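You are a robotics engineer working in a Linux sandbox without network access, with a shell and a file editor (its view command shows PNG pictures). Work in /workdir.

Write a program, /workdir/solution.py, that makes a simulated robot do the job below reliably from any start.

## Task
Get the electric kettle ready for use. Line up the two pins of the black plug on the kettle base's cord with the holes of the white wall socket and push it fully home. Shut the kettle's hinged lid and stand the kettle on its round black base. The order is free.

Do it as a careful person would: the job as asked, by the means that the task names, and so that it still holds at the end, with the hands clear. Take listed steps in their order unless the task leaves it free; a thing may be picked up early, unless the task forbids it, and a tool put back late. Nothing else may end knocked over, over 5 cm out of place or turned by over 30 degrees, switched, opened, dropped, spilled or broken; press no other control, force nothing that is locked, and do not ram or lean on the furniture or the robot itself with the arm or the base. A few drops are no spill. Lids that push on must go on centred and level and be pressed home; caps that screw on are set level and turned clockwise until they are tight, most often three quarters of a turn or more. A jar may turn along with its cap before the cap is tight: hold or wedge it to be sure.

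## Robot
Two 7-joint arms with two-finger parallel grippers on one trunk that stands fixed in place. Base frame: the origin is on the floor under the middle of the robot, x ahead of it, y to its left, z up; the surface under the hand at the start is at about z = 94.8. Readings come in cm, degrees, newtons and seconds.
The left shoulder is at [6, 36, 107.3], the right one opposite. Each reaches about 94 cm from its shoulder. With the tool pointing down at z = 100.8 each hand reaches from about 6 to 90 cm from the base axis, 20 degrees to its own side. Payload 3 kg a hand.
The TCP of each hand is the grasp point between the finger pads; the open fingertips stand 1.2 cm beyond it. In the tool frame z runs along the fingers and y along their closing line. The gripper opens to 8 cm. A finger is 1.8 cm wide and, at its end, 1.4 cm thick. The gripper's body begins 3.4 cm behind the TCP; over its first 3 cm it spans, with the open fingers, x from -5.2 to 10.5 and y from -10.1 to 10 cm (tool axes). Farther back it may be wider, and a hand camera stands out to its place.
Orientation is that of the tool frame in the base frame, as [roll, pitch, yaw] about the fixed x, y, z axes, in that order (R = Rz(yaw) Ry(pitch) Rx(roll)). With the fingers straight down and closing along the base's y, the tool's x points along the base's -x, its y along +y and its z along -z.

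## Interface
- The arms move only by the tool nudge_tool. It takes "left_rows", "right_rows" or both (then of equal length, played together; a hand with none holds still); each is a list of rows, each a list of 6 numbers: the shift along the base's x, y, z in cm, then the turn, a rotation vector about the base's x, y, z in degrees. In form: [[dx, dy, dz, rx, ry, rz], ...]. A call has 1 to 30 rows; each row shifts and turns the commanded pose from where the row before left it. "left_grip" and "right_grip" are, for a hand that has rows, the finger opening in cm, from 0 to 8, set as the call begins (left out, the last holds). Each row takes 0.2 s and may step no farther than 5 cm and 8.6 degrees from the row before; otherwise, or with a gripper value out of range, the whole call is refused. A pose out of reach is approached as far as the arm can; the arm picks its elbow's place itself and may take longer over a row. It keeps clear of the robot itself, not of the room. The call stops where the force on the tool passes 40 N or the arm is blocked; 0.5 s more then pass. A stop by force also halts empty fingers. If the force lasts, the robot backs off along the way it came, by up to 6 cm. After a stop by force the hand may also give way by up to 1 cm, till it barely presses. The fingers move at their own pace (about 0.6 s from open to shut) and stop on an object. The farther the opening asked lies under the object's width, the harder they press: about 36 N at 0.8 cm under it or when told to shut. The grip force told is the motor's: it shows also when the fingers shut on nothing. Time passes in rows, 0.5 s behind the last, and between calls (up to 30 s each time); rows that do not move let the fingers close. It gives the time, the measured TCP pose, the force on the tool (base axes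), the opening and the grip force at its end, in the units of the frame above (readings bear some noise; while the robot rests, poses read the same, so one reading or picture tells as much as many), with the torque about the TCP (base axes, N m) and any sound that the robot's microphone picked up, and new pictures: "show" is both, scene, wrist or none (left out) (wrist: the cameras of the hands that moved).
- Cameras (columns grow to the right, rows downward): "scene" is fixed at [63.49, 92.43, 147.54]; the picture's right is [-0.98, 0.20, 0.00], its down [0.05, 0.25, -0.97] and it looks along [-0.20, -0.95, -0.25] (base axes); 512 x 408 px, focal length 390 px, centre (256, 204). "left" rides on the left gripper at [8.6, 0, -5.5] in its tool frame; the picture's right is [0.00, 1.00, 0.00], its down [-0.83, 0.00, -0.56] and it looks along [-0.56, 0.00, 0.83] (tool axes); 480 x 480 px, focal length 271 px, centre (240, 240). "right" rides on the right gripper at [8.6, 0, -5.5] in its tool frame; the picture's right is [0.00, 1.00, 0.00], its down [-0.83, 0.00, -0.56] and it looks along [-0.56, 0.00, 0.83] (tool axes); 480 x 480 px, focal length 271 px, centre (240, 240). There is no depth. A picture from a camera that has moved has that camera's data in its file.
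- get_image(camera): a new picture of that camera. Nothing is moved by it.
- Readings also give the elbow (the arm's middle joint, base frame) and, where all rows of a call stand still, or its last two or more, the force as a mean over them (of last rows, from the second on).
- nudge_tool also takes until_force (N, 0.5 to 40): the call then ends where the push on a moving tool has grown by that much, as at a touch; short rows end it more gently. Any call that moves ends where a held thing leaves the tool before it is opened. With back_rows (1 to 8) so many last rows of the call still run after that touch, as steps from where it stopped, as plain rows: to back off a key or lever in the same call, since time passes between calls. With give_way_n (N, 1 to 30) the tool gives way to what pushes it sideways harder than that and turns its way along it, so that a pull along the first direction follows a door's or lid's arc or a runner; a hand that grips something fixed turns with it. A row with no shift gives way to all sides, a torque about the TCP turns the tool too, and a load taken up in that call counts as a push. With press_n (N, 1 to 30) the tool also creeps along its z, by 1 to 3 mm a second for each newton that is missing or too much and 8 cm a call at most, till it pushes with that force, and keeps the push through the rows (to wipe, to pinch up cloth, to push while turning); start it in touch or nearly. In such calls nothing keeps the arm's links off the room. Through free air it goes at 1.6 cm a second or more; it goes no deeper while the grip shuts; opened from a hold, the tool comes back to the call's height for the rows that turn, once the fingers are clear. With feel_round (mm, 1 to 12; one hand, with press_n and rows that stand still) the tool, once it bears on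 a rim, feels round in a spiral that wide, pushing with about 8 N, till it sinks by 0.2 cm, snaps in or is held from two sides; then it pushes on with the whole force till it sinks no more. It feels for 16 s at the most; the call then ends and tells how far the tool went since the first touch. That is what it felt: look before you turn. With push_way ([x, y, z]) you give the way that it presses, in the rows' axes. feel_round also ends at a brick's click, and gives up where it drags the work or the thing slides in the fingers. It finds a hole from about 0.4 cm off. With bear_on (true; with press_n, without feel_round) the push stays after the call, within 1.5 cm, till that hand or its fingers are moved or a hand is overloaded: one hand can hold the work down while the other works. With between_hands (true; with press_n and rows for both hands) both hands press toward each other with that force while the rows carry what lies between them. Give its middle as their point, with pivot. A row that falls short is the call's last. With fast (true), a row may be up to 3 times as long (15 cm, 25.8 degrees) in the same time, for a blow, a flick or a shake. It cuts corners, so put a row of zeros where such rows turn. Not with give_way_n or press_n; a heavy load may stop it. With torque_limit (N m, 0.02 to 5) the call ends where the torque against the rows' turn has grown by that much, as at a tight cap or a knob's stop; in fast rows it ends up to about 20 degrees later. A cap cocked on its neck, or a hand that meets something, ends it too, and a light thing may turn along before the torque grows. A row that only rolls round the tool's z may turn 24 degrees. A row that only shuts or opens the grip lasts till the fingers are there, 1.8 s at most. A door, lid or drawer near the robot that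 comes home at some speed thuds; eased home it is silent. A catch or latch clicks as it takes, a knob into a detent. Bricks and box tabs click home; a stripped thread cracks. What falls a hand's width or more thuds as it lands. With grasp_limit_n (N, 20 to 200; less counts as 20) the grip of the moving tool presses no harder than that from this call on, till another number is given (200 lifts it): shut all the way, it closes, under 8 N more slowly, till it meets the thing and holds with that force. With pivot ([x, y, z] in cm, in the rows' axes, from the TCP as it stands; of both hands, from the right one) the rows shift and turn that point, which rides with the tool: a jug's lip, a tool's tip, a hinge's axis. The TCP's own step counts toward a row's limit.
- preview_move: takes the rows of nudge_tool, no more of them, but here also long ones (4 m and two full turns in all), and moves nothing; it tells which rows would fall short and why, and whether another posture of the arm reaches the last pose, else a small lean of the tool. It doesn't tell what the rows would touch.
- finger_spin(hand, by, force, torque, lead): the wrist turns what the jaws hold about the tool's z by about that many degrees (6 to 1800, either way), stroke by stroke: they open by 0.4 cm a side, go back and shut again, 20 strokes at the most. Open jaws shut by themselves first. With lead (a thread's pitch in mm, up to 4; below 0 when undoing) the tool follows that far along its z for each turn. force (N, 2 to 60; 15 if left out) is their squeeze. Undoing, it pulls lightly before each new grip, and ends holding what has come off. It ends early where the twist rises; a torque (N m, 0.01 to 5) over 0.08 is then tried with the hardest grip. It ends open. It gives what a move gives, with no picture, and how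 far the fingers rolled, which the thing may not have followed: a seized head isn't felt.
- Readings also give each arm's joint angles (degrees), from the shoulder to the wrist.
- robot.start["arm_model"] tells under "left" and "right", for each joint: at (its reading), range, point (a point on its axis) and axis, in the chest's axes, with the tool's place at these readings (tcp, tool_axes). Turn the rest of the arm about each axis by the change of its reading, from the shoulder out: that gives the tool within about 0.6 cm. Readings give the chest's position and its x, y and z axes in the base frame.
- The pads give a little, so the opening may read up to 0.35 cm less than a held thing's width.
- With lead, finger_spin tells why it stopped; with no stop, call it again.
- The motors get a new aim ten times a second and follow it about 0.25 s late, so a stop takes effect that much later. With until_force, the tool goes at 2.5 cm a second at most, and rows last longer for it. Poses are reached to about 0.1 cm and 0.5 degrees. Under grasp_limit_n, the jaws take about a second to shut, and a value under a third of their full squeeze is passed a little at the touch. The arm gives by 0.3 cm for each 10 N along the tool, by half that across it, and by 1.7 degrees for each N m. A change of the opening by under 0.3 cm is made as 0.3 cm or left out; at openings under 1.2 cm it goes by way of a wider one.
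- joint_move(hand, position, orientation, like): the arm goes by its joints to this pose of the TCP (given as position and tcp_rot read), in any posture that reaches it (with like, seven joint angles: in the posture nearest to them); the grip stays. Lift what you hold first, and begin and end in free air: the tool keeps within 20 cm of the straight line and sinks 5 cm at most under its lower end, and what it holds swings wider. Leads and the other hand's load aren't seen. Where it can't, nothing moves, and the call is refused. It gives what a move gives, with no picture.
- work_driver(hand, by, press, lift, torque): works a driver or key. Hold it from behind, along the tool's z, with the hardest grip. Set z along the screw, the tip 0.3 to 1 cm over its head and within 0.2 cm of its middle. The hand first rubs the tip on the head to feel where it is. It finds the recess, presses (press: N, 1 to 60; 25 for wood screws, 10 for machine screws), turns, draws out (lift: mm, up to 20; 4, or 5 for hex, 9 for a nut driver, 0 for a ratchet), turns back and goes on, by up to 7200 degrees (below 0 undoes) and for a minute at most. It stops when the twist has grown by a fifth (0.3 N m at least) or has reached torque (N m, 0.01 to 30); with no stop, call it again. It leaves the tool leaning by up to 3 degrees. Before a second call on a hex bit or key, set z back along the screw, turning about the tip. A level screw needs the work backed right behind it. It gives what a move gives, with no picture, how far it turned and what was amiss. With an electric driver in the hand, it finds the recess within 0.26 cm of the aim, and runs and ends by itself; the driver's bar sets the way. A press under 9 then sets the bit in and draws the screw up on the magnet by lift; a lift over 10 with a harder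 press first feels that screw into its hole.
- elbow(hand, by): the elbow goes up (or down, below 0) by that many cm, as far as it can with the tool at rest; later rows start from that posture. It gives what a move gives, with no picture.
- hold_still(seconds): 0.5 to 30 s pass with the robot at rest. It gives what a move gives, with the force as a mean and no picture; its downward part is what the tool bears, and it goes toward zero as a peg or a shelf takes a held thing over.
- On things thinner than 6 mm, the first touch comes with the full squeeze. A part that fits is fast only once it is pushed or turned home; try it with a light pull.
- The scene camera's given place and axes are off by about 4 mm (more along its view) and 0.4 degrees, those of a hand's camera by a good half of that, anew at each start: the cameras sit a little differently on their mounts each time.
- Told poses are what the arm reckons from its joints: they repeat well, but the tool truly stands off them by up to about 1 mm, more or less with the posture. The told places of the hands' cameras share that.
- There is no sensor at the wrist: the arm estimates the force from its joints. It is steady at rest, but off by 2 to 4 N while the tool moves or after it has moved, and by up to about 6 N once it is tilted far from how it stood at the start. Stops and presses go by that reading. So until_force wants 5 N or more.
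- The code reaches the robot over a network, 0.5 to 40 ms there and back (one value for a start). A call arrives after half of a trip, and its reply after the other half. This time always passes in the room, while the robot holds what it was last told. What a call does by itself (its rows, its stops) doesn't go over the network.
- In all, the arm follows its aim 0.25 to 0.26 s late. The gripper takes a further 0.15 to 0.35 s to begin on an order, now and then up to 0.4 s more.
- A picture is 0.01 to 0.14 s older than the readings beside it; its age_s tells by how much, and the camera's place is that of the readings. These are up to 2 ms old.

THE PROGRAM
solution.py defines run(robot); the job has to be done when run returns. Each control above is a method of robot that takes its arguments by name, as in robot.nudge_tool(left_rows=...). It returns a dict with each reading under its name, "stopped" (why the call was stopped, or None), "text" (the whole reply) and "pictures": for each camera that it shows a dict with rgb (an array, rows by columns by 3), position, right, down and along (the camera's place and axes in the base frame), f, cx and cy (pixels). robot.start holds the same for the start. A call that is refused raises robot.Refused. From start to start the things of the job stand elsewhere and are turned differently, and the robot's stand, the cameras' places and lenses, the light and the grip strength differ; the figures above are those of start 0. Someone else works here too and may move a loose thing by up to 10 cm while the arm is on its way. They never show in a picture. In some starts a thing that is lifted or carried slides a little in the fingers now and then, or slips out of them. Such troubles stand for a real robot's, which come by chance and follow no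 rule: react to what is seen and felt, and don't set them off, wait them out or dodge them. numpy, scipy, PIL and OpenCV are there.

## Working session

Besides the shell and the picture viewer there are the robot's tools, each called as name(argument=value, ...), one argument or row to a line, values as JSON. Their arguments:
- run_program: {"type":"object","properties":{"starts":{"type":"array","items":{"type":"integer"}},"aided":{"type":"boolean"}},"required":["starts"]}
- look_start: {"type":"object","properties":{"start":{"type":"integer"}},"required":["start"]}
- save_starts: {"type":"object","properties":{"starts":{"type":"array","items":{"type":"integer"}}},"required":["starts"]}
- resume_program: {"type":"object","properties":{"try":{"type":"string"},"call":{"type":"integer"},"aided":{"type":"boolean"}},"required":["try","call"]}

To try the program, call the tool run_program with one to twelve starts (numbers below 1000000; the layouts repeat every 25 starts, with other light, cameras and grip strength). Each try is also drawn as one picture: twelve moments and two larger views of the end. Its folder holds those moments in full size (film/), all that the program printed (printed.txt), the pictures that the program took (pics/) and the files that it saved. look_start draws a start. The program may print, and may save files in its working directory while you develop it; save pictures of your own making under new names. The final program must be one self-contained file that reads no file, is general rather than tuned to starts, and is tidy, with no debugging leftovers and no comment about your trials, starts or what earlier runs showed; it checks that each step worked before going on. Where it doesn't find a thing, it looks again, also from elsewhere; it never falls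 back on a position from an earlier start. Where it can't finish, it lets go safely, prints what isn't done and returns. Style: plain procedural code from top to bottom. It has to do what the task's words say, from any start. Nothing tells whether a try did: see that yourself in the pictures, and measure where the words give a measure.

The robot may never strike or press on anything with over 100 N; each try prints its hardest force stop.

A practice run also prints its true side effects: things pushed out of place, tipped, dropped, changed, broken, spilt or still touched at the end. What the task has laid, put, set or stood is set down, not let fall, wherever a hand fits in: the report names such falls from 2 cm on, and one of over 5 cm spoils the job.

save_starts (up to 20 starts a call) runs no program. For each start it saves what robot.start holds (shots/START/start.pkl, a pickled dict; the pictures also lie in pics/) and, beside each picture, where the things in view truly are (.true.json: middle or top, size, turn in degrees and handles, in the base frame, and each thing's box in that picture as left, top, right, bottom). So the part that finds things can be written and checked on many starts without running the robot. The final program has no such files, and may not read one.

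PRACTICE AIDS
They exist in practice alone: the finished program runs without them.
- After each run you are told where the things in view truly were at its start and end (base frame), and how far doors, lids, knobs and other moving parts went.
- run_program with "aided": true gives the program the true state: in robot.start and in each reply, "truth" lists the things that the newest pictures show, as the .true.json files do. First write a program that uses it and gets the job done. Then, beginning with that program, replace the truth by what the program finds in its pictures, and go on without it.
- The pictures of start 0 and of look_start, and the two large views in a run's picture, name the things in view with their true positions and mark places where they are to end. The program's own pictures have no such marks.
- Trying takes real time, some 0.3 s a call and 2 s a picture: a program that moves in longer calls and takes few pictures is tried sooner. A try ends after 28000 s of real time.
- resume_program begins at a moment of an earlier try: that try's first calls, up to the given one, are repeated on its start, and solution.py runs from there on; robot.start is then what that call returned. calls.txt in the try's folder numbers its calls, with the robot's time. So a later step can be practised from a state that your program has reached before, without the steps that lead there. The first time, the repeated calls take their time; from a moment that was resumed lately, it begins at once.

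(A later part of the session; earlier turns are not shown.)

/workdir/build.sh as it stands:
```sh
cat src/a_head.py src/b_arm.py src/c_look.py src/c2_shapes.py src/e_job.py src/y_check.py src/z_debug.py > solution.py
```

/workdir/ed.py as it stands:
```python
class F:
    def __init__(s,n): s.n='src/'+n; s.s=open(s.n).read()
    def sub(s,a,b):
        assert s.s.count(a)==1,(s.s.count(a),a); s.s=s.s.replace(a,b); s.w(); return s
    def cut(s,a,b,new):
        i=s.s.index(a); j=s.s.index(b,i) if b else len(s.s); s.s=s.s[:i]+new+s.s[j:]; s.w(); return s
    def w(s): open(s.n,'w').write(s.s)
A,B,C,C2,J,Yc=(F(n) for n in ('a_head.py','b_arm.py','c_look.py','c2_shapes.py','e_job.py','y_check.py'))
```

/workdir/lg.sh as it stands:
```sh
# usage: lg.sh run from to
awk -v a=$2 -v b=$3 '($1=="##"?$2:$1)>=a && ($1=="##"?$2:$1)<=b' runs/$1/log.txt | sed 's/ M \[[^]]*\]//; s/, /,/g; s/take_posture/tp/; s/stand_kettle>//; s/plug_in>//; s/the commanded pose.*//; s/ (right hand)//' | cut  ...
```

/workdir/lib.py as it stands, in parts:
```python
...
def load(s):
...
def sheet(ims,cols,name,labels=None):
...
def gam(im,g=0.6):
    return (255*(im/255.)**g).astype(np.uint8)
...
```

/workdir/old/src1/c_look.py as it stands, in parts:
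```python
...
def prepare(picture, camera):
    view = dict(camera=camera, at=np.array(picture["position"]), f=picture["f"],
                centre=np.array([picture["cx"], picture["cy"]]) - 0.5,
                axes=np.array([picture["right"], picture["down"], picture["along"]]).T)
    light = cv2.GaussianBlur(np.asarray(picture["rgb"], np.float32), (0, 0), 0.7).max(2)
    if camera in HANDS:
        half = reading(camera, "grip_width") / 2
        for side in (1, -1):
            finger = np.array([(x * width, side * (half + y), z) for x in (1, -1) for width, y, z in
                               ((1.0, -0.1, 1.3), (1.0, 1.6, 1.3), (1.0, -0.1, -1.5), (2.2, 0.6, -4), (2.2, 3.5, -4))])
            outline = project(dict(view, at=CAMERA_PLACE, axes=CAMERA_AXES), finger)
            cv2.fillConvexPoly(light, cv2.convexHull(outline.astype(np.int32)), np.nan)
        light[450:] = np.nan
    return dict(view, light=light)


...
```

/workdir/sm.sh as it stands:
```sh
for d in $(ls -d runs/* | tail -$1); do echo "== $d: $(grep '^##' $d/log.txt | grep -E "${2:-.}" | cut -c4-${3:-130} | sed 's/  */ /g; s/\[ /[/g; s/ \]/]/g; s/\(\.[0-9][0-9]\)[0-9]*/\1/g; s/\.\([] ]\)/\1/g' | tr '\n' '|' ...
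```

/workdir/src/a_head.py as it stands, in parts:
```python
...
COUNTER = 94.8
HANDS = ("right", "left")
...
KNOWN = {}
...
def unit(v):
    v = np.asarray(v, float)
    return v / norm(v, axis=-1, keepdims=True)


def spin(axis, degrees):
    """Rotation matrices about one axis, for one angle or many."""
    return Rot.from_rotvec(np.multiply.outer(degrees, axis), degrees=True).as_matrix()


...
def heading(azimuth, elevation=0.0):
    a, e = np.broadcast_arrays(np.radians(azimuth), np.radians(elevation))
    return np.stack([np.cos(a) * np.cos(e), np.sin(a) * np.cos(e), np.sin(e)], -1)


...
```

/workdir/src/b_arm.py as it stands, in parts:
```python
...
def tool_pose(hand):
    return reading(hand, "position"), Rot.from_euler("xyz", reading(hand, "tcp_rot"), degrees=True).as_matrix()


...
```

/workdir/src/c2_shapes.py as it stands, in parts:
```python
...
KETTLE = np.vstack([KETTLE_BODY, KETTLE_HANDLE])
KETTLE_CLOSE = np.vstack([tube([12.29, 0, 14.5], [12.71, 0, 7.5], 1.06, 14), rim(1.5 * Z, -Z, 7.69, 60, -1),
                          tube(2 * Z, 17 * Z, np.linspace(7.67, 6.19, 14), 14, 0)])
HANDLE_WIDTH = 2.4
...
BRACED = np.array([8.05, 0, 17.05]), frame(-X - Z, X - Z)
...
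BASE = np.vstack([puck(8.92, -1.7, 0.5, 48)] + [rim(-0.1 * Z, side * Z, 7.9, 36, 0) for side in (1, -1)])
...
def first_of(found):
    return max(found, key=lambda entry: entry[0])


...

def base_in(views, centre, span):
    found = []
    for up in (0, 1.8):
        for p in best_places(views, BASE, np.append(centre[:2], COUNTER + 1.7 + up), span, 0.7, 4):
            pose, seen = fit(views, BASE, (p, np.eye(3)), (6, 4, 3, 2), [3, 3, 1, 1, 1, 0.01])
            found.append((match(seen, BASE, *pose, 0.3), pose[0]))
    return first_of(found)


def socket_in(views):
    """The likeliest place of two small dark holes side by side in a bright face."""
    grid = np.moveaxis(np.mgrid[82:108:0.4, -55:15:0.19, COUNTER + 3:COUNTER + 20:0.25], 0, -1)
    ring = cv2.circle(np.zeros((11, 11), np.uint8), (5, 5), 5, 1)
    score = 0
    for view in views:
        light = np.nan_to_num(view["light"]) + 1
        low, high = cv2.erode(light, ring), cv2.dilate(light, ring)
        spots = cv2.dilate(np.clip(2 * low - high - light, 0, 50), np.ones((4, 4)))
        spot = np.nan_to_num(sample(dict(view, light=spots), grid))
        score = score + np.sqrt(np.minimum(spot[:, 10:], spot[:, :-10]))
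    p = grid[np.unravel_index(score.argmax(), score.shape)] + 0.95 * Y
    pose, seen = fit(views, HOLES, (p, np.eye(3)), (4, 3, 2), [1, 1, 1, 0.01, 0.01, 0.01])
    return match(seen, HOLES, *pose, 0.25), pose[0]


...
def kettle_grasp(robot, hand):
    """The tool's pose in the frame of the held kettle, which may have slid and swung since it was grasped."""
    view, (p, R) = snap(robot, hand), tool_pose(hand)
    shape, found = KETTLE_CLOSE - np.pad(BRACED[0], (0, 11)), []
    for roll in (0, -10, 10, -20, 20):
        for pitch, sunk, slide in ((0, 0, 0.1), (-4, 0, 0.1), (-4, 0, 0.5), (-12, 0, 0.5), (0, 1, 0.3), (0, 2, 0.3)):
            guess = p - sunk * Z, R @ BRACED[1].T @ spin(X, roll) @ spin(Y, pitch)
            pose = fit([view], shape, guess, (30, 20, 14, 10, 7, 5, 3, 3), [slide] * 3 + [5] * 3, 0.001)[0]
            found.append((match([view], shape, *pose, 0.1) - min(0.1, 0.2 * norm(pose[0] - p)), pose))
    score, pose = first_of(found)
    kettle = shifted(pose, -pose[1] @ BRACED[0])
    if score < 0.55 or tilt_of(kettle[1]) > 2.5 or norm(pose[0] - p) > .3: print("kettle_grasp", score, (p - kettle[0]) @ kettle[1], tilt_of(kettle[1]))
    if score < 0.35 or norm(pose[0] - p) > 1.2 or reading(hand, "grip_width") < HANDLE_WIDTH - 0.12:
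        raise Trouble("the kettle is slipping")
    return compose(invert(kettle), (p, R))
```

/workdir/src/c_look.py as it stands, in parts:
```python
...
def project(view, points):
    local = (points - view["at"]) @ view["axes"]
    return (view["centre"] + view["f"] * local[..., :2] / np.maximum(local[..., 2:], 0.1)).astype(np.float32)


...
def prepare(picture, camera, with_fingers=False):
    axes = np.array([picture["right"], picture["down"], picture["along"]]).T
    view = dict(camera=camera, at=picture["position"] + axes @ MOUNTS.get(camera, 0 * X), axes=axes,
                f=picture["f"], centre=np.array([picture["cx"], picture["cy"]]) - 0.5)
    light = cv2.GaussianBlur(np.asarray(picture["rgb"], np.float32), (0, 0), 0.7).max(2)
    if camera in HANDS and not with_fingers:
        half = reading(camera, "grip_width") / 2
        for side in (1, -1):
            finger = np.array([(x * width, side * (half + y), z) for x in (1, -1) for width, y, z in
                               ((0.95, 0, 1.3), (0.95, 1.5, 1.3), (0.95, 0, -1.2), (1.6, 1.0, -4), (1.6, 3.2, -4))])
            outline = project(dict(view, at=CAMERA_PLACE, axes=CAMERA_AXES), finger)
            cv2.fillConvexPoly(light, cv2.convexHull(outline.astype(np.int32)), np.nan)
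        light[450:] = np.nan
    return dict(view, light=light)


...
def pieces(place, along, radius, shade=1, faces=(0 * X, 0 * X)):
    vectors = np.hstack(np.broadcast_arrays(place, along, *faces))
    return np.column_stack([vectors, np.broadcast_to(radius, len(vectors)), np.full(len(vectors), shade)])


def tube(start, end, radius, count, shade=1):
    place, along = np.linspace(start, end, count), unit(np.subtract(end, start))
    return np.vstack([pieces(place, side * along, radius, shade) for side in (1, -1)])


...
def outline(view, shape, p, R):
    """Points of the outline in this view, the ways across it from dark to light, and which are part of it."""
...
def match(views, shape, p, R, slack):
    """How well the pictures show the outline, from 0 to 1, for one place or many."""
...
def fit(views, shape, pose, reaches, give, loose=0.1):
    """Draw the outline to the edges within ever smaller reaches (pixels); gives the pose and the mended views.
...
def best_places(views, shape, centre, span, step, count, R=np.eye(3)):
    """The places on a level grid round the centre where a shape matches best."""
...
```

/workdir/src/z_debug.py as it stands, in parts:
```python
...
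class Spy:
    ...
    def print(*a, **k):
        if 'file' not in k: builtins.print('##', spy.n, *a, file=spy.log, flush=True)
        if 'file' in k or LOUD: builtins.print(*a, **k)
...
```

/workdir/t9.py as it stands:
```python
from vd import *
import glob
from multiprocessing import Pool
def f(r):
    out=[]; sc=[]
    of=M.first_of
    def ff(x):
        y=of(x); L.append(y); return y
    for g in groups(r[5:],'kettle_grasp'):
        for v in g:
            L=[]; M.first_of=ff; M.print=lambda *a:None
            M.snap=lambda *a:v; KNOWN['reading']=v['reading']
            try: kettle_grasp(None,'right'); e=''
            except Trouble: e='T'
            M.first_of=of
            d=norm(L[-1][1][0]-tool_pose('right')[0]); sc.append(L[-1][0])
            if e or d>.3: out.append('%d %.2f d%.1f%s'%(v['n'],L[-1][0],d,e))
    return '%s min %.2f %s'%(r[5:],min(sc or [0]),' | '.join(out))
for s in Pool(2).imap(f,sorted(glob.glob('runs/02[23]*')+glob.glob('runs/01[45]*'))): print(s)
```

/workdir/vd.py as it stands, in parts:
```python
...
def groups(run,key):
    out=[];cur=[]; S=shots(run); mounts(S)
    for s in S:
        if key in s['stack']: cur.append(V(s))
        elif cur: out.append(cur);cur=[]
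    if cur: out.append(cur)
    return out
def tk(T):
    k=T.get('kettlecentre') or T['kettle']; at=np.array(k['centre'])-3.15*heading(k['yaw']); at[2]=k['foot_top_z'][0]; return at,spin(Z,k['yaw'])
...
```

View /workdir/v/a.png

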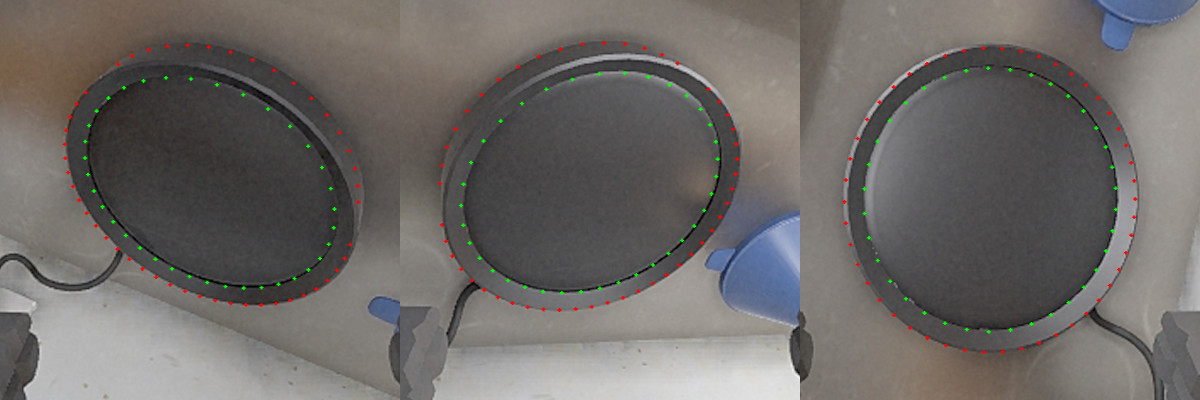

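```bash
cd /workdir; cat > /tmp/e.py <<'EOF'
from ed import *
C2.cut('def base_in(','def socket_in','''def base_in(views, centre, span):
    """How well the base matches at its likeliest place, on the counter or on something flat, and that place."""
    starts = [p for up in (1.7, 3.5) for p in best_places(views, BASE, np.append(centre[:2], COUNTER + up), span, 0.7, 4)]
    found = []
    for _ in range(2):
        for p in starts:
            pose, seen = fit(views, BASE, (p, np.eye(3)), (6, 4, 3, 2), [3, 3, 1, 1, 1, 0.01])
            found.append((match(seen, BASE, *pose, 0.3), pose[0]))
        starts = first_of(found)[1] + 0.6 * (np.argwhere(np.ones((3, 3, 3))) - 1)
    return first_of(found)


''')
C2.sub('if score < 0.35 or norm(pose[0] - p) > 1.2','if score < 0.42 or norm(pose[0] - p) > 1.2')
EOF
PYTHONPATH=. python /tmp/e.py; sh build.sh; cat > t10.py <<'EOF'
from vd import *
import glob
from multiprocessing import Pool
def f(r):
    out=[]
    for g in groups(r[5:],'find_base'):
        t=np.array(g[-1]['truth']['kettle basetop']['top']); R=[base_in(g,t+o,(13,13)) for o in ([0,0,0],[1.1,.3,0],[-.9,1.6,0])]
        out.append('%.2f/%.1f'%(min(s for s,p in R),max(norm(p-t) for s,p in R)))
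    return '%s %s'%(r[14:],' '.join(out))
print(' | '.join(Pool(2).imap(f,sorted(glob.glob('runs/02[23]*')+glob.glob('runs/01[45]*')))))
EOF
OMP_NUM_THREADS=1 python t10.py
```

```text
0 0.59/0.3 0.56/0.2 | 24 0.64/0.2 | 5 0.70/0.4 | 6 0.74/0.2 | 10 0.73/0.3 | 11 0.72/0.3 | 20 0.71/0.4 | 24 0.72/0.1 0.71/0.3 | 8 0.72/0.3 | 9 0.74/0.2 0.40/0.0 | 1 0.72/0.3 | 13 0.73/0.4 0.76/0.4 | 2 0.75/0.3 0.65/0.4 0.72/0.4 0.70/0.2 0.71/0.2 | 3 0.72/0.6 | 4 0.72/0.3 0.76/0.4 | 9 0.74/0.3 | 12 0.74/0.3 0.75/0.3 0.74/0.5 | 14 0.71/0.1 0.72/0.4 0.70/0.4 | 16 0.72/0.4 0.75/0.4 | 19 0.72/0.4 0.72/0.3 | 2 0.74/0.3 | 7 0.74/0.4
```

run_program(
  starts=[7,15,17,18,22,23,46],
  aided=true,
)

```text
start 7: the program ran to its end; ended at 303 s after 190 calls; force stops 0; side effects: none; picture: runs/024_start7/film.png
truly, at the start (base frame, cm): kettle plug middle [78.2, -21.2, 96.9], turned 80.0 degrees; wall socket middle [95.2, -21.5, 103.6], turned -90.0 degrees; kettle lid middle [37.9, -1.3, 120.4], turned to 81.8 degrees (shut 0.0, open 82.0); kettle middle [38.0, -3.5, 104.6], turned 93.0 degrees; kettle base top [78.0, -5.2, 96.5], turned -90.0 degrees
truly, at the end (base frame, cm): kettle plug middle [93.7, -21.5, 103.6], turned -90.0 degrees; wall socket middle [95.2, -21.5, 103.6], turned -90.0 degrees; kettle lid middle [79.5, -6.2, 116.3], turned to -0.0 degrees (shut 0.0, open 82.0); kettle middle [76.8, -6.7, 106.2], turned -170.0 degrees; dish cloth middle [58.2, -27.2, 94.9], its own corners [[47.8, -16.4, 95.1], [47.2, -37.0, 94.9], [68.1, -37.7, 94.9], [68.6, -17.0, 94.9]], 100% lying open; kitchen scale middle [80.0, -35.0, 95.7], turned -90.0 degrees; breaded croquette middle [56.5, -3.0, 96.2]; kettle base middle [79.6, -5.8, 95.9], turned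 -76.0 degrees; kettle switch middle [72.7, 2.4, 98.6], turned to 0.0 degrees (shut 0.0, open 14.0); kettle base cord middle [91.4, -16.1, 97.7]; breaded croquette middle [57.4, 2.4, 96.2]; steel pan middle [56.5, 5.0, 96.8], turned -90.0 degrees; teacup middle [102.0, -27.0, 113.1], turned -40.0 degrees; breaded croquette middle [56.6, 7.6, 96.2]; teacup middle [102.0, -14.5, 113.1], turned -50.0 degrees; breaded croquette middle [55.7, 13.0, 96.2]
truly, parts that move: kettle lid turns from 0 (shut) to 82 (open) degrees: 81.8 at the start, -0 to 81.8 on the way, -0 at the end; kettle switch turns from 0 (shut) to 14 (open) degrees: 0 at the start, 0 to 0 on the way, 0 at the end; soap pump slides from 0 (shut) to 14 (open) mm: -0 at the start, -0 to -0 on the way, -0 at the end; kitchen scale tare button slides from 0 (shut) to 2 (open) mm: -0 at the start, -0 to -0 on the way, -0 at the end

start 15: the program ran to its end; ended at 344 s after 220 calls; force stops 0; side effects: none; picture: runs/024_start15/film.png
truly, at the start (base frame, cm): kettle plug middle [74.6, -22.3, 96.9], turned -86.0 degrees; wall socket middle [95.2, -21.5, 103.6], turned -90.0 degrees; kettle lid middle [32.0, 9.0, 120.4], turned to 81.8 degrees (shut 0.0, open 82.0); kettle middle [32.1, 6.8, 104.6], turned 93.0 degrees; kettle base top [82.7, -5.8, 96.5], turned -169.0 degrees; dish cloth middle [58.2, -27.2, 94.9], its own corners [[47.8, -16.4, 95.1], [47.2, -37.0, 94.9], [68.1, -37.7, 94.9], [68.6, -17.0, 94.9]], 100% lying open
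truly, at the end (base frame, cm): kettle plug middle [93.8, -21.5, 103.6], turned -90.0 degrees; wall socket middle [95.2, -21.5, 103.6], turned -90.0 degrees; kettle lid middle [85.9, -2.7, 116.3], turned to -0.0 degrees (shut 0.0, open 82.0); kettle middle [83.1, -3.1, 106.2], turned -170.0 degrees; kitchen scale middle [80.0, -35.0, 95.7], turned -90.0 degrees; kettle base cord middle [88.3, -18.4, 96.2]; kitchen scale tare button middle [71.4, -40.5, 96.7], slid to -0.0 (shut 0.0, open 0.2); dish cloth middle [58.2, -27.2, 94.9], its own corners [[47.8, -16.4, 95.1], [47.2, -37.0, 94.9], [68.1, -37.7, 94.9], [68.6, -17.0, 94.9]], 100% lying open; teacup middle [102.0, -27.0, 113.1], turned -40.0 degrees; teacup middle [102.0, -14.5, 113.1], turned -50.0 degrees; kettle base middle [86.0, -2.7, 95.9], turned -138.0 degrees; breaded croquette middle [56.5, -3.0, 96.2]; kettle switch middle [79.1, 6.0, 98.6], turned to 0.0 degrees (shut 0.0, open 14.0); teacup middle [102.0, -2.0, 113.1], turned -60.0 degrees; breaded croquette middle [57.4, 2.4, 96.2]; steel pan middle [56.5, 5.0, 96.8], turned -90.0 degrees
truly, parts that move: kettle lid turns from 0 (shut) to 82 (open) degrees: 81.8 at the start, -0 to 81.8 on the way, -0 at the end; kettle switch turns from 0 (shut) to 14 (open) degrees: 0 at the start, 0 to 0 on the way, 0 at the end; kitchen scale tare button slides from 0 (shut) to 2 (open) mm: -0 at the start, -0 to -0 on the way, -0 at the end

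start 17: the program ran to its end; ended at 338 s after 211 calls; force stops 0; side effects: none; picture: runs/024_start17/film.png
truly, at the start (base frame, cm): kettle plug middle [79.4, -22.3, 96.9], turned 174.0 degrees; wall socket middle [95.2, -21.5, 103.6], turned -90.0 degrees; kettle lid middle [29.7, -16.2, 120.4], turned to 81.8 degrees (shut 0.0, open 82.0); kettle middle [31.7, -15.5, 104.6], turned -162.0 degrees; kettle base top [78.0, -5.2, 96.5], turned -90.0 degrees
truly, at the end (base frame, cm): kettle plug middle [93.8, -21.5, 103.6], turned -89.0 degrees; wall socket middle [95.2, -21.5, 103.6], turned -90.0 degrees; kettle lid middle [78.8, -7.2, 116.3], turned to -0.0 degrees (shut 0.0, open 82.0); kettle middle [76.1, -7.6, 106.2], turned -170.0 degrees; dish cloth middle [58.2, -27.2, 94.9], its own corners [[47.8, -16.3, 95.1], [47.2, -37.0, 94.9], [68.1, -37.7, 94.9], [68.6, -17.0, 94.9]], 100% lying open; kitchen scale middle [80.0, -35.0, 95.7], turned -90.0 degrees; breaded croquette middle [56.5, -3.0, 96.2]; kettle base middle [78.7, -6.9, 95.9], turned -79.0 degrees; kettle base cord middle [89.8, -17.4, 97.9]; kettle switch middle [72.0, 1.5, 98.6], turned to 0.0 degrees (shut 0.0, open 14.0); breaded croquette middle [57.4, 2.4, 96.2]; steel pan middle [56.5, 5.0, 96.8], turned -90.0 degrees; teacup middle [102.0, -27.0, 113.1], turned -40.0 degrees; breaded croquette middle [56.6, 7.7, 96.2]; teacup middle [102.0, -14.5, 113.1], turned -50.0 degrees; light switch rocker middle [93.4, -47.0, 134.3], turned to 7.0 degrees (shut -7.0, open 7.0)
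truly, parts that move: kettle lid turns from 0 (shut) to 82 (open) degrees: 81.8 at the start, -0 to 81.8 on the way, -0 at the end; kettle switch turns from 0 (shut) to 14 (open) degrees: 0 at the start, 0 to 0 on the way, 0 at the end; soap pump slides from 0 (shut) to 14 (open) mm: -0 at the start, -0 to -0 on the way, -0 at the end; light switch rocker turns from -7 (shut) to 7 (open) degrees: 7 at the start, 7 to 7 on the way, 7 at the end; kitchen scale tare button slides from 0 (shut) to 2 (open) mm: -0 at the start, -0 to -0 on the way, -0 at the end

start 18: the program ran to its end; ended at 390 s after 238 calls; force stops 0; side effects: none; picture: runs/024_start18/film.png
truly, at the start (base frame, cm): kettle plug middle [80.0, -20.9, 96.9], turned -171.0 degrees; wall socket middle [95.2, -21.5, 103.6], turned -90.0 degrees; kettle lid middle [33.5, 4.6, 120.4], turned to 81.8 degrees (shut 0.0, open 82.0); kettle middle [33.7, 6.8, 104.6], turned -96.0 degrees; kettle base top [78.0, -5.2, 96.5], turned -90.0 degrees
truly, at the end (base frame, cm): kettle plug middle [93.8, -21.5, 103.6], turned -90.0 degrees; wall socket middle [95.2, -21.5, 103.6], turned -90.0 degrees; kettle lid middle [79.3, -7.5, 116.3], turned to -0.0 degrees (shut 0.0, open 82.0); kettle middle [76.5, -7.9, 106.2], turned -171.0 degrees; dish cloth middle [58.2, -27.2, 94.9], its own corners [[47.8, -16.4, 95.1], [47.2, -37.0, 94.9], [68.1, -37.7, 94.9], [68.6, -17.0, 94.9]], 100% lying open; kitchen scale middle [80.0, -35.0, 95.7], turned -90.0 degrees; kettle base middle [79.0, -7.3, 95.9], turned -77.0 degrees; kettle base cord middle [89.9, -17.4, 98.1]; breaded croquette middle [56.5, -3.0, 96.2]; kettle switch middle [72.6, 1.3, 98.6], turned to 0.0 degrees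 (shut 0.0, open 14.0); breaded croquette middle [57.4, 2.4, 96.2]; teacup middle [102.0, -27.0, 113.1], turned -40.0 degrees; steel pan middle [56.5, 5.0, 96.8], turned -90.0 degrees; teacup middle [102.0, -14.5, 113.1], turned -50.0 degrees; breaded croquette middle [56.6, 7.6, 96.2]; light switch rocker middle [93.3, -47.0, 134.3], turned to 7.0 degrees (shut -7.0, open 7.0)
truly, parts that move: kettle lid turns from 0 (shut) to 82 (open) degrees: 81.8 at the start, -0 to 81.8 on the way, -0 at the end; kettle switch turns from 0 (shut) to 14 (open) degrees: 0 at the start, 0 to 0 on the way, 0 at the end; light switch rocker turns from -7 (shut) to 7 (open) degrees: 7 at the start, 7 to 7 on the way, 7 at the end; kitchen scale tare button slides from 0 (shut) to 2 (open) mm: -0 at the start, -0 to -0 on the way, -0 at the end

start 22: the program ran to its end; ended at 291 s after 182 calls; force stops 0; side effects: none; picture: runs/024_start22/film.png
truly, at the start (base frame, cm): kettle plug middle [81.0, -13.6, 96.9], turned -108.0 degrees; wall socket middle [95.2, -16.5, 103.6], turned -90.0 degrees; kettle lid middle [30.8, -12.5, 120.4], turned to 81.8 degrees (shut 0.0, open 82.0); kettle middle [31.3, -10.3, 104.6], turned -105.0 degrees; kettle base top [78.0, -0.2, 96.5], turned -90.0 degrees
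truly, at the end (base frame, cm): kettle plug middle [93.8, -16.5, 103.6], turned -90.0 degrees; wall socket middle [95.2, -16.5, 103.6], turned -90.0 degrees; kettle lid middle [80.4, -0.2, 116.3], turned to -0.0 degrees (shut 0.0, open 82.0); kettle middle [77.7, -0.7, 106.2], turned -170.0 degrees; kitchen scale middle [80.0, -30.0, 95.7], turned -90.0 degrees; dish cloth middle [58.2, -22.2, 94.9], its own corners [[47.8, -11.3, 95.1], [47.2, -32.0, 94.9], [68.1, -32.7, 94.9], [68.6, -12.0, 94.9]], 100% lying open; teacup middle [102.0, -22.0, 113.1], turned -40.0 degrees; kettle base middle [80.6, -0.1, 95.9], turned -65.0 degrees; kettle base cord middle [91.9, -10.7, 96.3]; teacup middle [102.0, -9.5, 113.1], turned -50.0 degrees; kettle switch middle [73.6, 8.4, 98.6], turned to 0.0 degrees (shut 0.0, open 14.0); breaded croquette middle [56.5, 2.0, 96.2]; light switch rocker middle [93.4, -42.0, 134.3], turned to 7.0 degrees (shut -7.0, open 7.0); breaded croquette middle [57.4, 7.4, 96.2]; teacup middle [102.0, 3.0, 113.1], turned -60.0 degrees; steel pan middle [56.5, 10.0, 96.8], turned -90.0 degrees
truly, parts that move: kettle lid turns from 0 (shut) to 82 (open) degrees: 81.8 at the start, -0 to 81.8 on the way, -0 at the end; kettle switch turns from 0 (shut) to 14 (open) degrees: 0 at the start, 0 to 0 on the way, 0 at the end; light switch rocker turns from -7 (shut) to 7 (open) degrees: 7 at the start, 7 to 7 on the way, 7 at the end; kitchen scale tare button slides from 0 (shut) to 2 (open) mm: -0 at the start, -0 to -0 on the way, -0 at the end

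start 23: the program ran to its end; ended at 288 s after 178 calls; force stops 0; side effects: none; picture: runs/024_start23/film.png
truly, at the start (base frame, cm): kettle plug middle [76.5, -16.1, 96.9], turned -179.0 degrees; wall socket middle [95.2, -16.5, 103.6], turned -90.0 degrees; kettle lid middle [32.7, 14.0, 120.4], turned to 81.8 degrees (shut 0.0, open 82.0); kettle middle [30.6, 14.6, 104.6], turned -17.0 degrees; kettle base top [78.0, -0.2, 96.5], turned -90.0 degrees; breaded croquette middle [55.7, 18.0, 96.2]; breaded croquette middle [56.6, 12.7, 96.2]
truly, at the end (base frame, cm): kettle plug middle [93.8, -16.5, 103.6], turned -89.0 degrees; wall socket middle [95.2, -16.5, 103.6], turned -90.0 degrees; kettle lid middle [79.9, -1.4, 116.3], turned to -0.0 degrees (shut 0.0, open 82.0); kettle middle [77.1, -1.8, 106.2], turned -170.0 degrees; kitchen scale middle [80.0, -30.0, 95.7], turned -90.0 degrees; dish cloth middle [58.2, -22.2, 94.9], its own corners [[47.8, -11.3, 95.1], [47.2, -32.0, 94.9], [68.1, -32.7, 94.9], [68.6, -12.0, 94.9]], 100% lying open; kettle base cord middle [90.4, -11.4, 97.9]; kettle base middle [79.9, -1.2, 95.9], turned -72.0 degrees; teacup middle [102.0, -22.0, 113.1], turned -40.0 degrees; kettle switch middle [73.1, 7.3, 98.6], turned to 0.0 degrees (shut 0.0, open 14.0); breaded croquette middle [56.5, 2.0, 96.2]; teacup middle [102.0, -9.5, 113.1], turned -50.0 degrees; light switch rocker middle [93.4, -42.0, 134.3], turned to 7.0 degrees (shut -7.0, open 7.0); breaded croquette middle [57.4, 7.4, 96.2]; steel pan middle [56.5, 10.0, 96.8], turned -90.0 degrees; teacup middle [102.0, 3.0, 113.1], turned -60.0 degrees
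truly, parts that move: kettle lid turns from 0 (shut) to 82 (open) degrees: 81.8 at the start, -0 to 81.8 on the way, -0 at the end; kettle switch turns from 0 (shut) to 14 (open) degrees: 0 at the start, 0 to 0 on the way, 0 at the end; light switch rocker turns from -7 (shut) to 7 (open) degrees: 7 at the start, 7 to 7 on the way, 7 at the end; kitchen scale tare button slides from 0 (shut) to 2 (open) mm: -0 at the start, -0 to -0 on the way, -0 at the end

start 46: the simulator could not run this start; take another
```

```bash
cd /workdir; sh sm.sh 7 'TROU|CAU|FEEL|pushed|seated|kettle_grasp|Not|E [bsk]|before|Trace'
```

```text
== runs/023_start7: 98 pushed snap [-19.8 -5 -2.8]|114 E base 0.59 [-0.8 0.2 -0.1]|186 seated 0.75 [0.58 -0.13 0.17] 0.88 0.07|
== runs/024_start15: 96 pushed snap [-18.2 -1.6 -4.7]|218 seated 0.76 [0.21 0.31 0.06] 0.87 0.05|
== runs/024_start17: 47 E base 0.73 [0.2 -0.1 0.2]|97 pushed snap [-16.2 0.8 -1.3]|112 E base 0.72 [0.4 -0.3 -0.2]|123 E kettle [0.3 0.2 0] [0 0 0] |211 seated 0.74 [0.39 -0.03 0.27] 0.83 0.12|
== runs/024_start18: 48 E socket 0.80 [0.1 0 -0]|98 pushed snap [-25 -1.2 -0.3]|135 kettle_grasp 0.48 [8.05 -0.07 17.06] 5.10|138 kettle_grasp 0.48 [8.14 -0.19 17.02] 4.93|141 kettle_grasp 0.56 [8.06 -0.12 17.05] 4.00|144 kettle_grasp 0.38 [8.06 -0.08 17.05] 1.78|145 kettle_grasp 0.37 [8.06 -0.13 17.05] 2.36|145 TROUBLE stand_kettle the kettle is slipping|202 kettle_grasp 0.54 [8.04 0.09 17.07] 0.42|238 seated 0.74 [0.61 0.23 0.07] 0.35 0.06|
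== runs/024_start22: 100 pushed snap [-21 0.9 -3.1]|182 seated 0.74 [0.29 0.15 0.14] 0.08 0.06|
== runs/024_start23: 96 pushed snap [-19.6 -9.4 -0.9]|111 E base 0.73 [0.2 -0.2 -0.2]|178 seated 0.76 [0.41 0.23 0.15] 0.29 0.10|
== runs/024_start7: 97 pushed snap [-17.5 -2.8 1.1]|113 E base 0.74 [0.1 -0.3 -0.1]|190 seated 0.76 [0.47 0.02 0.13] 0.74 0.06|
```

```bash
cd /workdir; f(){ echo == $1; sh lg.sh $1 $2 $3 300 | sed 's/carry_kettle>//; s/lead_kettle>//; s/plug\[[^ ]*//; s/ \[[-0-9,]*\] F/ F/; s/take_kettle>//; s/the force on the tool changed by as much as was asked//' | grep -v -e travel -e '##' | cut -c1-150; }; f 024_start18 133 148; cat > t10.py <<'EOF'
from vd import *
ims=[]
for g in groups('024_start18','kettle_grasp'):
    for v in g:
        if v['n'] in (135,141,144,202):
            L=[]; of=M.first_of
            def ff(x): y=of(x); L.append(y); return y
            M.first_of=ff; M.snap=lambda *a:v; KNOWN['reading']=v['reading']
            try: kettle_grasp(None,'right')
            except Trouble: pass
            M.first_of=of; pose=L[-1][1]
            im=np.ascontiguousarray(gam(v['rgb'],.7)); sh=KETTLE_CLOSE-np.pad(BRACED[0],(0,11))
            P,D,ok=outline(v,sh,*pose)
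            for q in project(v,P[ok]): cv2.circle(im,tuple(int(x) for x in q),2,(255,0,0),-1)
            ims.append(cv2.resize(im,(360,360),interpolation=cv2.INTER_AREA))
sheet(ims,4,'v/a.png')
EOF
python t10.py >/dev/null
```

```text
== 024_start18
133 227.5 take r [33.26,1.95,111.91] F [-0.9,0.9,0.9] w 2.37    ttle[33.7,6.8,104.6]/-95.0/0
134 229.0 glide r [33.23,2.02,114.03] F [-0.7,0.9,-7.6] w 2.37    ttle[33.6,6.3,104.9]/-95.0/2
135 229.9 kettle_grasp>snap r [33.25,2.05,114.08] F [-0.8,0.7,-7.0] w 2.37    ttle[33.6,6.3,105.0]/-95.0/2
136 231.2 follow>tp r [33.24,2.08,114.16] F [-2.4,-0.2,-4.3] w 2.37    ttle[33.6,6.3,105.0]/-96.0/3
137 232.2 follow>tp r [33.68,-2.51,114.25] F [-1.3,1.4,-5.9] w 2.37    ttle[33.8,1.7,105.1]/-93.0/3
138 233.1 kettle_grasp>snap r [33.68,-2.49,114.27] F [-1.2,0.3,-4.8] w 2.37    ttle[33.8,1.7,105.1]/-93.0/3
139 234.5 follow>tp r [34.08,-7.12,114.26] F [-1.7,1.9,-6.7] w 2.37    ttle[34.1,-2.8,105.1]/-89.0/3
140 235.5 follow>tp r [34.56,-11.62,114.23] F [-1.0,2.0,-5.7] w 2.37    ttle[34.3,-7.3,105.1]/-85.0/3
141 236.5 kettle_grasp>snap r [34.56,-11.6,114.25] F [-1.4,1.5,-4.5] w 2.37    ttle[34.3,-7.3,105.1]/-85.0/3
142 237.7 follow>tp r [35.19,-15.98,114.27] F [-1.0,1.4,-4.9] w 2.37    ttle[34.6,-11.6,105.1]/-81.0/3
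143 238.7 follow>tp r [35.68,-20.39,114.29] F [-2.3,1.6,-5.8] w 2.37    ttle[34.8,-16.1,105.1]/-78.0/3
144 239.6 kettle_grasp>snap r [35.68,-20.38,114.3] F [-2.2,0.9,-4.9] w 2.37    ttle[34.8,-16.1,105.1]/-78.0/3
145 240.8 kettle_grasp>snap r [35.67,-20.38,114.3] F [-2.1,1.0,-4.9] w 2.37    ttle[34.8,-16.1,105.1]/-78.0/3
146 242.9 back_off>set_down>glide r [35.69,-20.43,113.55] F [-2.9,-0.4,-2.2] w 2.37  stopped in row 6: ; the   ttle[34.7,-15.7,104.6]/-78.0/0
147 244.0 back_off>release r [35.68,-20.34,113.56] F [-3.0,0.4,2.1] w 4.78    ttle[34.7,-15.7,104.6]/-78.0/0
148 247.9 back_off>glide r [36.88,-26.14,119.12] F [-2.0,1.1,1.8] w 4.78    ttle[34.7,-15.7,104.6]/-78.0/0
```

View /workdir/v/a.png

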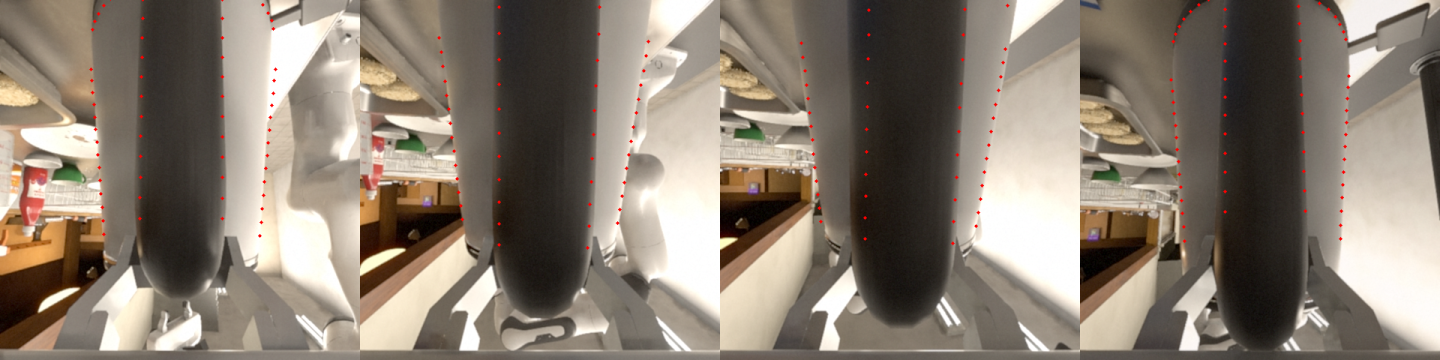

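```bash
cd /workdir; cat > t10.py <<'EOF'
from vd import *
M.print=lambda *a:None
for r,ns in (('024_start18',[135,141,202]),('023_start16',[140,144]),('023_start14',[173]),('024_start7',0),('024_start22',0),('024_start23',0),('022_start3',0),('022_start2',0)):
    vs=[v for g in groups(r,'kettle_grasp') for v in g]
    for v in ([v for v in vs if v['n'] in ns] if ns else vs[1:4:2]):
        KNOWN['reading']=v['reading']; M.snap=lambda *a:v
        T=v['truth']['kettlecentre']; k=tk(v['truth'])
        col=v['light'][300:468,230:250].mean(1); row=300+np.argmax(np.diff(np.log(col+8)))+.5
        d=unit(v['axes']@[0,(row-v['centre'][1])/v['f'],1])@k[1]; o=(v['at']-k[0])@k[1]
        print(r,v['n'],T['tilt'],row,o,d,'z at 11.5: %.2f'%(o[2]+d[2]*(11.5-o[0])/d[0]))
EOF
python t10.py
```

```text
024_start18 135 2 426.5 [17.27  0.06 17.2 ] [-0.92  0.01  0.4 ] z at 11.5: 19.74
024_start18 141 3 423.5 [16.87  0.15 15.78] [-0.84 -0.02  0.54] z at 11.5: 19.25
024_start18 202 2 466.5 [17.87  0.33 14.91] [-0.86 -0.    0.52] z at 11.5: 18.76
023_start16 140 1 375.5 [17.99 -0.29 17.39] [-0.96  0.    0.27] z at 11.5: 19.20
023_start16 144 0 360.5 [17.92 -0.24 16.71] [-0.95 -0.    0.3 ] z at 11.5: 18.74
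023_start14 173 0 361.5 [18.09  0.37 17.29] [-0.97 -0.01  0.24] z at 11.5: 18.91
024_start7 140 1 462.5 [18.17 -0.01 15.4 ] [-0.89 -0.01  0.46] z at 11.5: 18.86
024_start7 146 1 465.5 [18.34 -0.08 15.18] [-0.88 -0.    0.48] z at 11.5: 18.89
024_start22 143 0 436.5 [18.76  0.4  15.08] [-0.91 -0.    0.42] z at 11.5: 18.45
024_start22 149 0 436.5 [18.81  0.38 15.01] [-0.9   0.    0.43] z at 11.5: 18.45
024_start23 135 0 445.5 [18.52  0.45 15.03] [-0.9  -0.    0.45] z at 11.5: 18.53
024_start23 141 0 444.5 [18.47  0.44 15.  ] [-0.9   0.    0.44] z at 11.5: 18.44
022_start3 144 1 457.5 [18.36 -0.19 14.96] [-0.87 -0.01  0.5 ] z at 11.5: 18.88
022_start3 152 1 453.5 [18.35 -0.34 14.89] [-0.87 -0.    0.48] z at 11.5: 18.68
022_start2 179 0 360.5 [17.6   0.2  14.78] [-0.97 -0.02  0.24] z at 11.5: 16.26
022_start2 187 0 453.5 [17.71  0.03 14.89] [-0.88 -0.01  0.47] z at 11.5: 18.18
```

```bash
cd /workdir; cat > /tmp/e.py <<'EOF'
from ed import *
C2.sub('''KETTLE_CLOSE = np.vstack([tube([12.29''','''HANDLE_BEND = pieces(np.array([10.3, 0, 17.9]), spin(heading(180, 18), np.linspace(-60, 60, 14)) @ Y, 1.17)
KETTLE_CLOSE = np.vstack([tube([12.29''')
C2.sub('np.linspace(7.67, 6.19, 14), 14, 0)])','np.linspace(7.67, 6.19, 14), 14, 0), HANDLE_BEND])')
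C.sub('''        light[450:] = np.nan
''','''    if camera in HANDS:
        light[int(picture["cy"] + 0.79 * picture["f"]):] = np.nan
''')
EOF
PYTHONPATH=. python /tmp/e.py; sh build.sh; sed -i "s/runs\/02\[23\]/runs\/02[234]/; s/for s in Pool(2).imap(f,\(.*\)): print(s)/print(' ; '.join(Pool(2).imap(f,\1)))/; s/r\[5:\],min/r[14:],min/" t9.py; OMP_NUM_THREADS=1 python t9.py; python - <<'EOF'
from lib import *
o=[]
for n in range(0,20,2):
    d,T=load(n); p=d['pictures']['right']; c=p['rgb'][430:,100:380].astype(float).mean((1,2)); o.append((round(p['f']),round(p['cy']),round((430+np.abs(np.diff(c)).argmax()-p['cy'])/p['f'],2)))
print([tuple(map(float,x)) for x in o])
EOF
```

```text
0 min 0.59 226 0.64 d0.3 | 230 0.59 d0.3 | 234 0.59 d0.4 ; 24 min 0.58 366 0.63 d0.3 ; 5 min 0.59 131 0.60 d0.4 | 147 0.65 d0.3 ; 6 min 0.62  ; 10 min 0.57  ; 11 min 0.60  ; 20 min 0.54  ; 24 min 0.58 274 0.65 d0.4 | 278 0.58 d0.4 ; 8 min 0.61  ; 9 min 0.08 335 0.08 d2.1T ; 1 min 0.59  ; 13 min 0.61  ; 2 min 0.56  ; 3 min 0.62  ; 4 min 0.60  ; 9 min 0.59  ; 12 min 0.56  ; 14 min 0.37 173 0.47 d2.1T | 177 0.37 d2.6T | 250 0.66 d0.3 | 258 0.61 d0.3 ; 16 min 0.30 140 0.40 d2.0T | 144 0.30 d1.3T | 178 0.58 d0.3 ; 19 min 0.57  ; 2 min 0.58  ; 7 min 0.55 170 0.65 d0.3 | 174 0.63 d0.4 ; 15 min 0.60  ; 17 min 0.56  ; 18 min 0.33 138 0.35 d1.5T | 141 0.33 d1.4T | 144 0.34 d1.4T | 145 0.34 d1.5T | 214 0.60 d0.4 | 223 0.51 d0.3 ; 22 min 0.58  ; 23 min 0.52  ; 7 min 0.57 176 0.68 d0.3 | 179 0.69 d0.3 | 180 0.69 d0.3
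[(271.0, 240.0, 0.8), (271.0, 240.0, 0.8), (271.0, 240.0, 0.83), (271.0, 240.0, 0.87), (271.0, 240.0, 0.81), (271.0, 240.0, 0.77), (271.0, 240.0, 0.75), (271.0, 240.0, 0.81), (271.0, 240.0, 0.8), (271.0, 240.0, 0.83)]
```

```bash
cd /workdir; cat > t10.py <<'EOF'
from vd import *
ims=[]; M.print=lambda *a:None
for r,n in (('024_start18',135),('023_start14',173),('023_start16',140),('024_start7',176)):
  for g in groups(r,'kettle_grasp'):
    for v in g:
        if v['n']==n:
            L=[]; of=M.first_of
            def ff(x): y=of(x); L.append(y); return y
            M.first_of=ff; M.snap=lambda *a:v; KNOWN['reading']=v['reading']
            try: kettle_grasp(None,'right')
            except Trouble: pass
            M.first_of=of; pose=L[-1][1]; print(L[-1][0],(pose[0]-tool_pose('right')[0])@pose[1],pose[1][2]*57,v['truth']['kettlecentre']['tilt'])
            im=np.ascontiguousarray(gam(v['rgb'],.7)); sh=KETTLE_CLOSE-np.pad(BRACED[0],(0,11))
            P,D,ok=outline(v,sh,*pose)
            for q in project(v,P[ok]): cv2.circle(im,tuple(int(x) for x in q),2,(255,0,0),-1)
            ims.append(cv2.resize(im,(360,360),interpolation=cv2.INTER_AREA))
sheet(ims,4,'v/a.png')
EOF
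python t10.py
```

```text
0.45456960035637883 [-0.04  0.09 -0.13] [ 4.86 -0.75 56.79] 2
0.46850453114880186 [-0.03  0.15 -2.1 ] [ 0.84 -0.37 56.99] 0
0.40158503161397985 [-0.05 -0.19 -2.01] [ 1.55  0.17 56.98] 1
0.6766480392573803 [-0.1  -0.   -0.29] [-0.41  0.02 57.  ] 1
```

View /workdir/v/a.png

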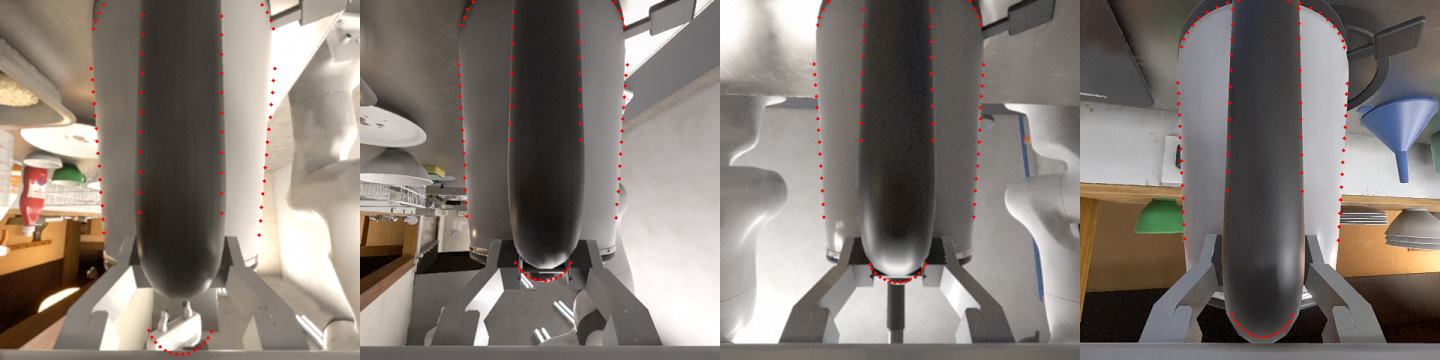

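```bash
cd /workdir; cat > /tmp/e.py <<'EOF'
from ed import *
C2.sub('np.array([10.3, 0, 17.9]), spin','np.array([10.3, 0, 17.63]), spin')
C2.sub('(0, 1, 0.3), (0, 2, 0.3))','(0, 1, 0.5), (0, 2, 0.5))')
C2.sub('min(0.1, 0.2 * norm(pose[0] - p))','min(0.06, 0.2 * norm(pose[0] - p))')
EOF
PYTHONPATH=. python /tmp/e.py; sh build.sh; OMP_NUM_THREADS=1 python t9.py
```

```text
0 min 0.65  ; 24 min 0.64  ; 5 min 0.65  ; 6 min 0.62  ; 10 min 0.58 176 0.65 d0.4 | 184 0.64 d0.4 | 188 0.58 d0.4 ; 11 min 0.67  ; 20 min 0.62  ; 24 min 0.62  ; 8 min 0.63  ; 9 min 0.13 335 0.13 d2.0T ; 1 min 0.60  ; 13 min 0.61  ; 2 min 0.50 207 0.50 d0.9 ; 3 min 0.65  ; 4 min 0.65  ; 9 min 0.62  ; 12 min 0.59  ; 14 min 0.40 173 0.51 d1.9T | 177 0.40 d0.8T ; 16 min 0.34 140 0.42 d1.8T | 144 0.34 d0.0T | 178 0.60 d0.3 ; 19 min 0.59  ; 2 min 0.56  ; 7 min 0.63  ; 15 min 0.59 181 0.59 d0.5 ; 17 min 0.59  ; 18 min 0.36 135 0.49 d1.5T | 138 0.41 d1.3T | 141 0.36 d1.0T | 144 0.38 d1.2T | 145 0.37 d1.2T ; 22 min 0.60 158 0.64 d0.4 | 161 0.66 d0.5 | 164 0.60 d0.5 | 167 0.61 d0.5 | 170 0.62 d0.5 | 171 0.61 d0.5 ; 23 min 0.56 144 0.61 d0.4 | 150 0.65 d0.4 | 156 0.60 d0.5 | 159 0.60 d0.6 | 162 0.58 d0.3 | 167 0.58 d0.3 ; 7 min 0.57 137 0.69 d0.5 | 140 0.72 d0.4 | 143 0.65 d0.3 | 146 0.63 d0.5 | 149 0.57 d0.6 | 152 0.67 d0.3 | 158 0.61 d0.3 | 161 0.68 d0.5 | 167 0.71 d0.5
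```

```bash
cd /workdir; cat > /tmp/e.py <<'EOF'
from ed import *
C2.sub('np.array([10.3, 0, 17.63]), spin','np.array([10.3, 0, 17.7]), spin')
C2.sub(', 14, 0), HANDLE_BEND])',', 14, 0)])')
C2.sub('''    shape, found = KETTLE_CLOSE - np.pad(BRACED[0], (0, 11)), []
''','''    shape, bend = (part - np.pad(BRACED[0], (0, 11)) for part in (KETTLE_CLOSE, HANDLE_BEND))
    found = []
''')
C2.sub('''            found.append((match([view], shape, *pose, 0.1) - min(0.06, 0.2 * norm(pose[0] - p)), pose))
''','''            score = match([view], shape, *pose, 0.1) - min(0.12, 0.2 * norm(pose[0] - p))
            found.append((score + 0.25 * (norm(pose[0] - p) > 1.1) * match([view], bend, *pose, 0.4), pose))
''')
C2.sub('norm(pose[0] - p) > 1.2 or','norm(pose[0] - p) > 1.1 or')
C2.sub('(0, 1, 0.5), (0, 2, 0.5))','(-2, 1.4, 0.3), (0, 2.2, 0.3))')
EOF
PYTHONPATH=. python /tmp/e.py; sh build.sh; OMP_NUM_THREADS=1 python t9.py
```

```text
0 min 0.67  ; 24 min 0.67  ; 5 min 0.69  ; 6 min 0.66  ; 10 min 0.68  ; 11 min 0.68  ; 20 min 0.63  ; 24 min 0.62  ; 8 min 0.65  ; 9 min 0.21 335 0.21 d2.3T ; 1 min 0.62  ; 13 min 0.64  ; 2 min 0.62  ; 3 min 0.64  ; 4 min 0.65  ; 9 min 0.62  ; 12 min 0.62  ; 14 min 0.46 173 0.62 d2.2T | 177 0.46 d2.2T ; 16 min 0.36 140 0.49 d1.5T | 144 0.36 d1.5T ; 19 min 0.61  ; 2 min 0.59  ; 7 min 0.65  ; 15 min 0.60  ; 17 min 0.60  ; 18 min 0.41 135 0.55 d2.2T | 144 0.46 d1.4T | 145 0.41 d1.4T ; 22 min 0.59  ; 23 min 0.61  ; 7 min 0.56 158 0.65 d1.1T
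```

```bash
cd /workdir; cat > /tmp/e.py <<'EOF'
from ed import *
C2.sub('''            score = match([view], shape, *pose, 0.1) - min(0.12, 0.2 * norm(pose[0] - p))
            found.append((score + 0.25 * (norm(pose[0] - p) > 1.1) * match([view], bend, *pose, 0.4), pose))
''','''            score = match([view], shape, *pose, 0.1) + 0.25 * match([view], bend, *pose, 0.4)
            found.append((score - min(0.12, 0.2 * norm(pose[0] - p)), pose))
''')
C2.sub('norm(pose[0] - p) > 1.1 or','norm(pose[0] - p) > 1.2 or')
EOF
PYTHONPATH=. python /tmp/e.py; sh build.sh; OMP_NUM_THREADS=1 python t9.py
```

```text
0 min 0.69  ; 24 min 0.64  ; 5 min 0.67  ; 6 min 0.66  ; 10 min 0.67 188 0.70 d0.4 ; 11 min 0.68 143 0.79 d0.6 | 147 0.79 d0.6 ; 20 min 0.66  ; 24 min 0.68  ; 8 min 0.66  ; 9 min 0.21 335 0.21 d2.3T ; 1 min 0.64  ; 13 min 0.63  ; 2 min 0.62  ; 3 min 0.68  ; 4 min 0.70  ; 9 min 0.70  ; 12 min 0.62  ; 14 min 0.47 173 0.62 d2.2T | 177 0.47 d0.1T ; 16 min 0.36 140 0.49 d1.5T | 144 0.36 d1.5T | 178 0.69 d0.9 ; 19 min 0.62 272 0.62 d0.8 ; 2 min 0.59  ; 7 min 0.70  ; 15 min 0.67 184 0.73 d0.7 ; 17 min 0.60  ; 18 min 0.41 135 0.55 d2.2T | 144 0.46 d1.4T | 145 0.41 d1.4T ; 22 min 0.71 167 0.71 d0.7 ; 23 min 0.67 153 0.81 d0.3 | 156 0.76 d0.7 | 159 0.75 d0.7 ; 7 min 0.70 149 0.70 d0.7 | 170 0.74 d0.8 | 176 0.75 d0.8 | 179 0.73 d0.8
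```

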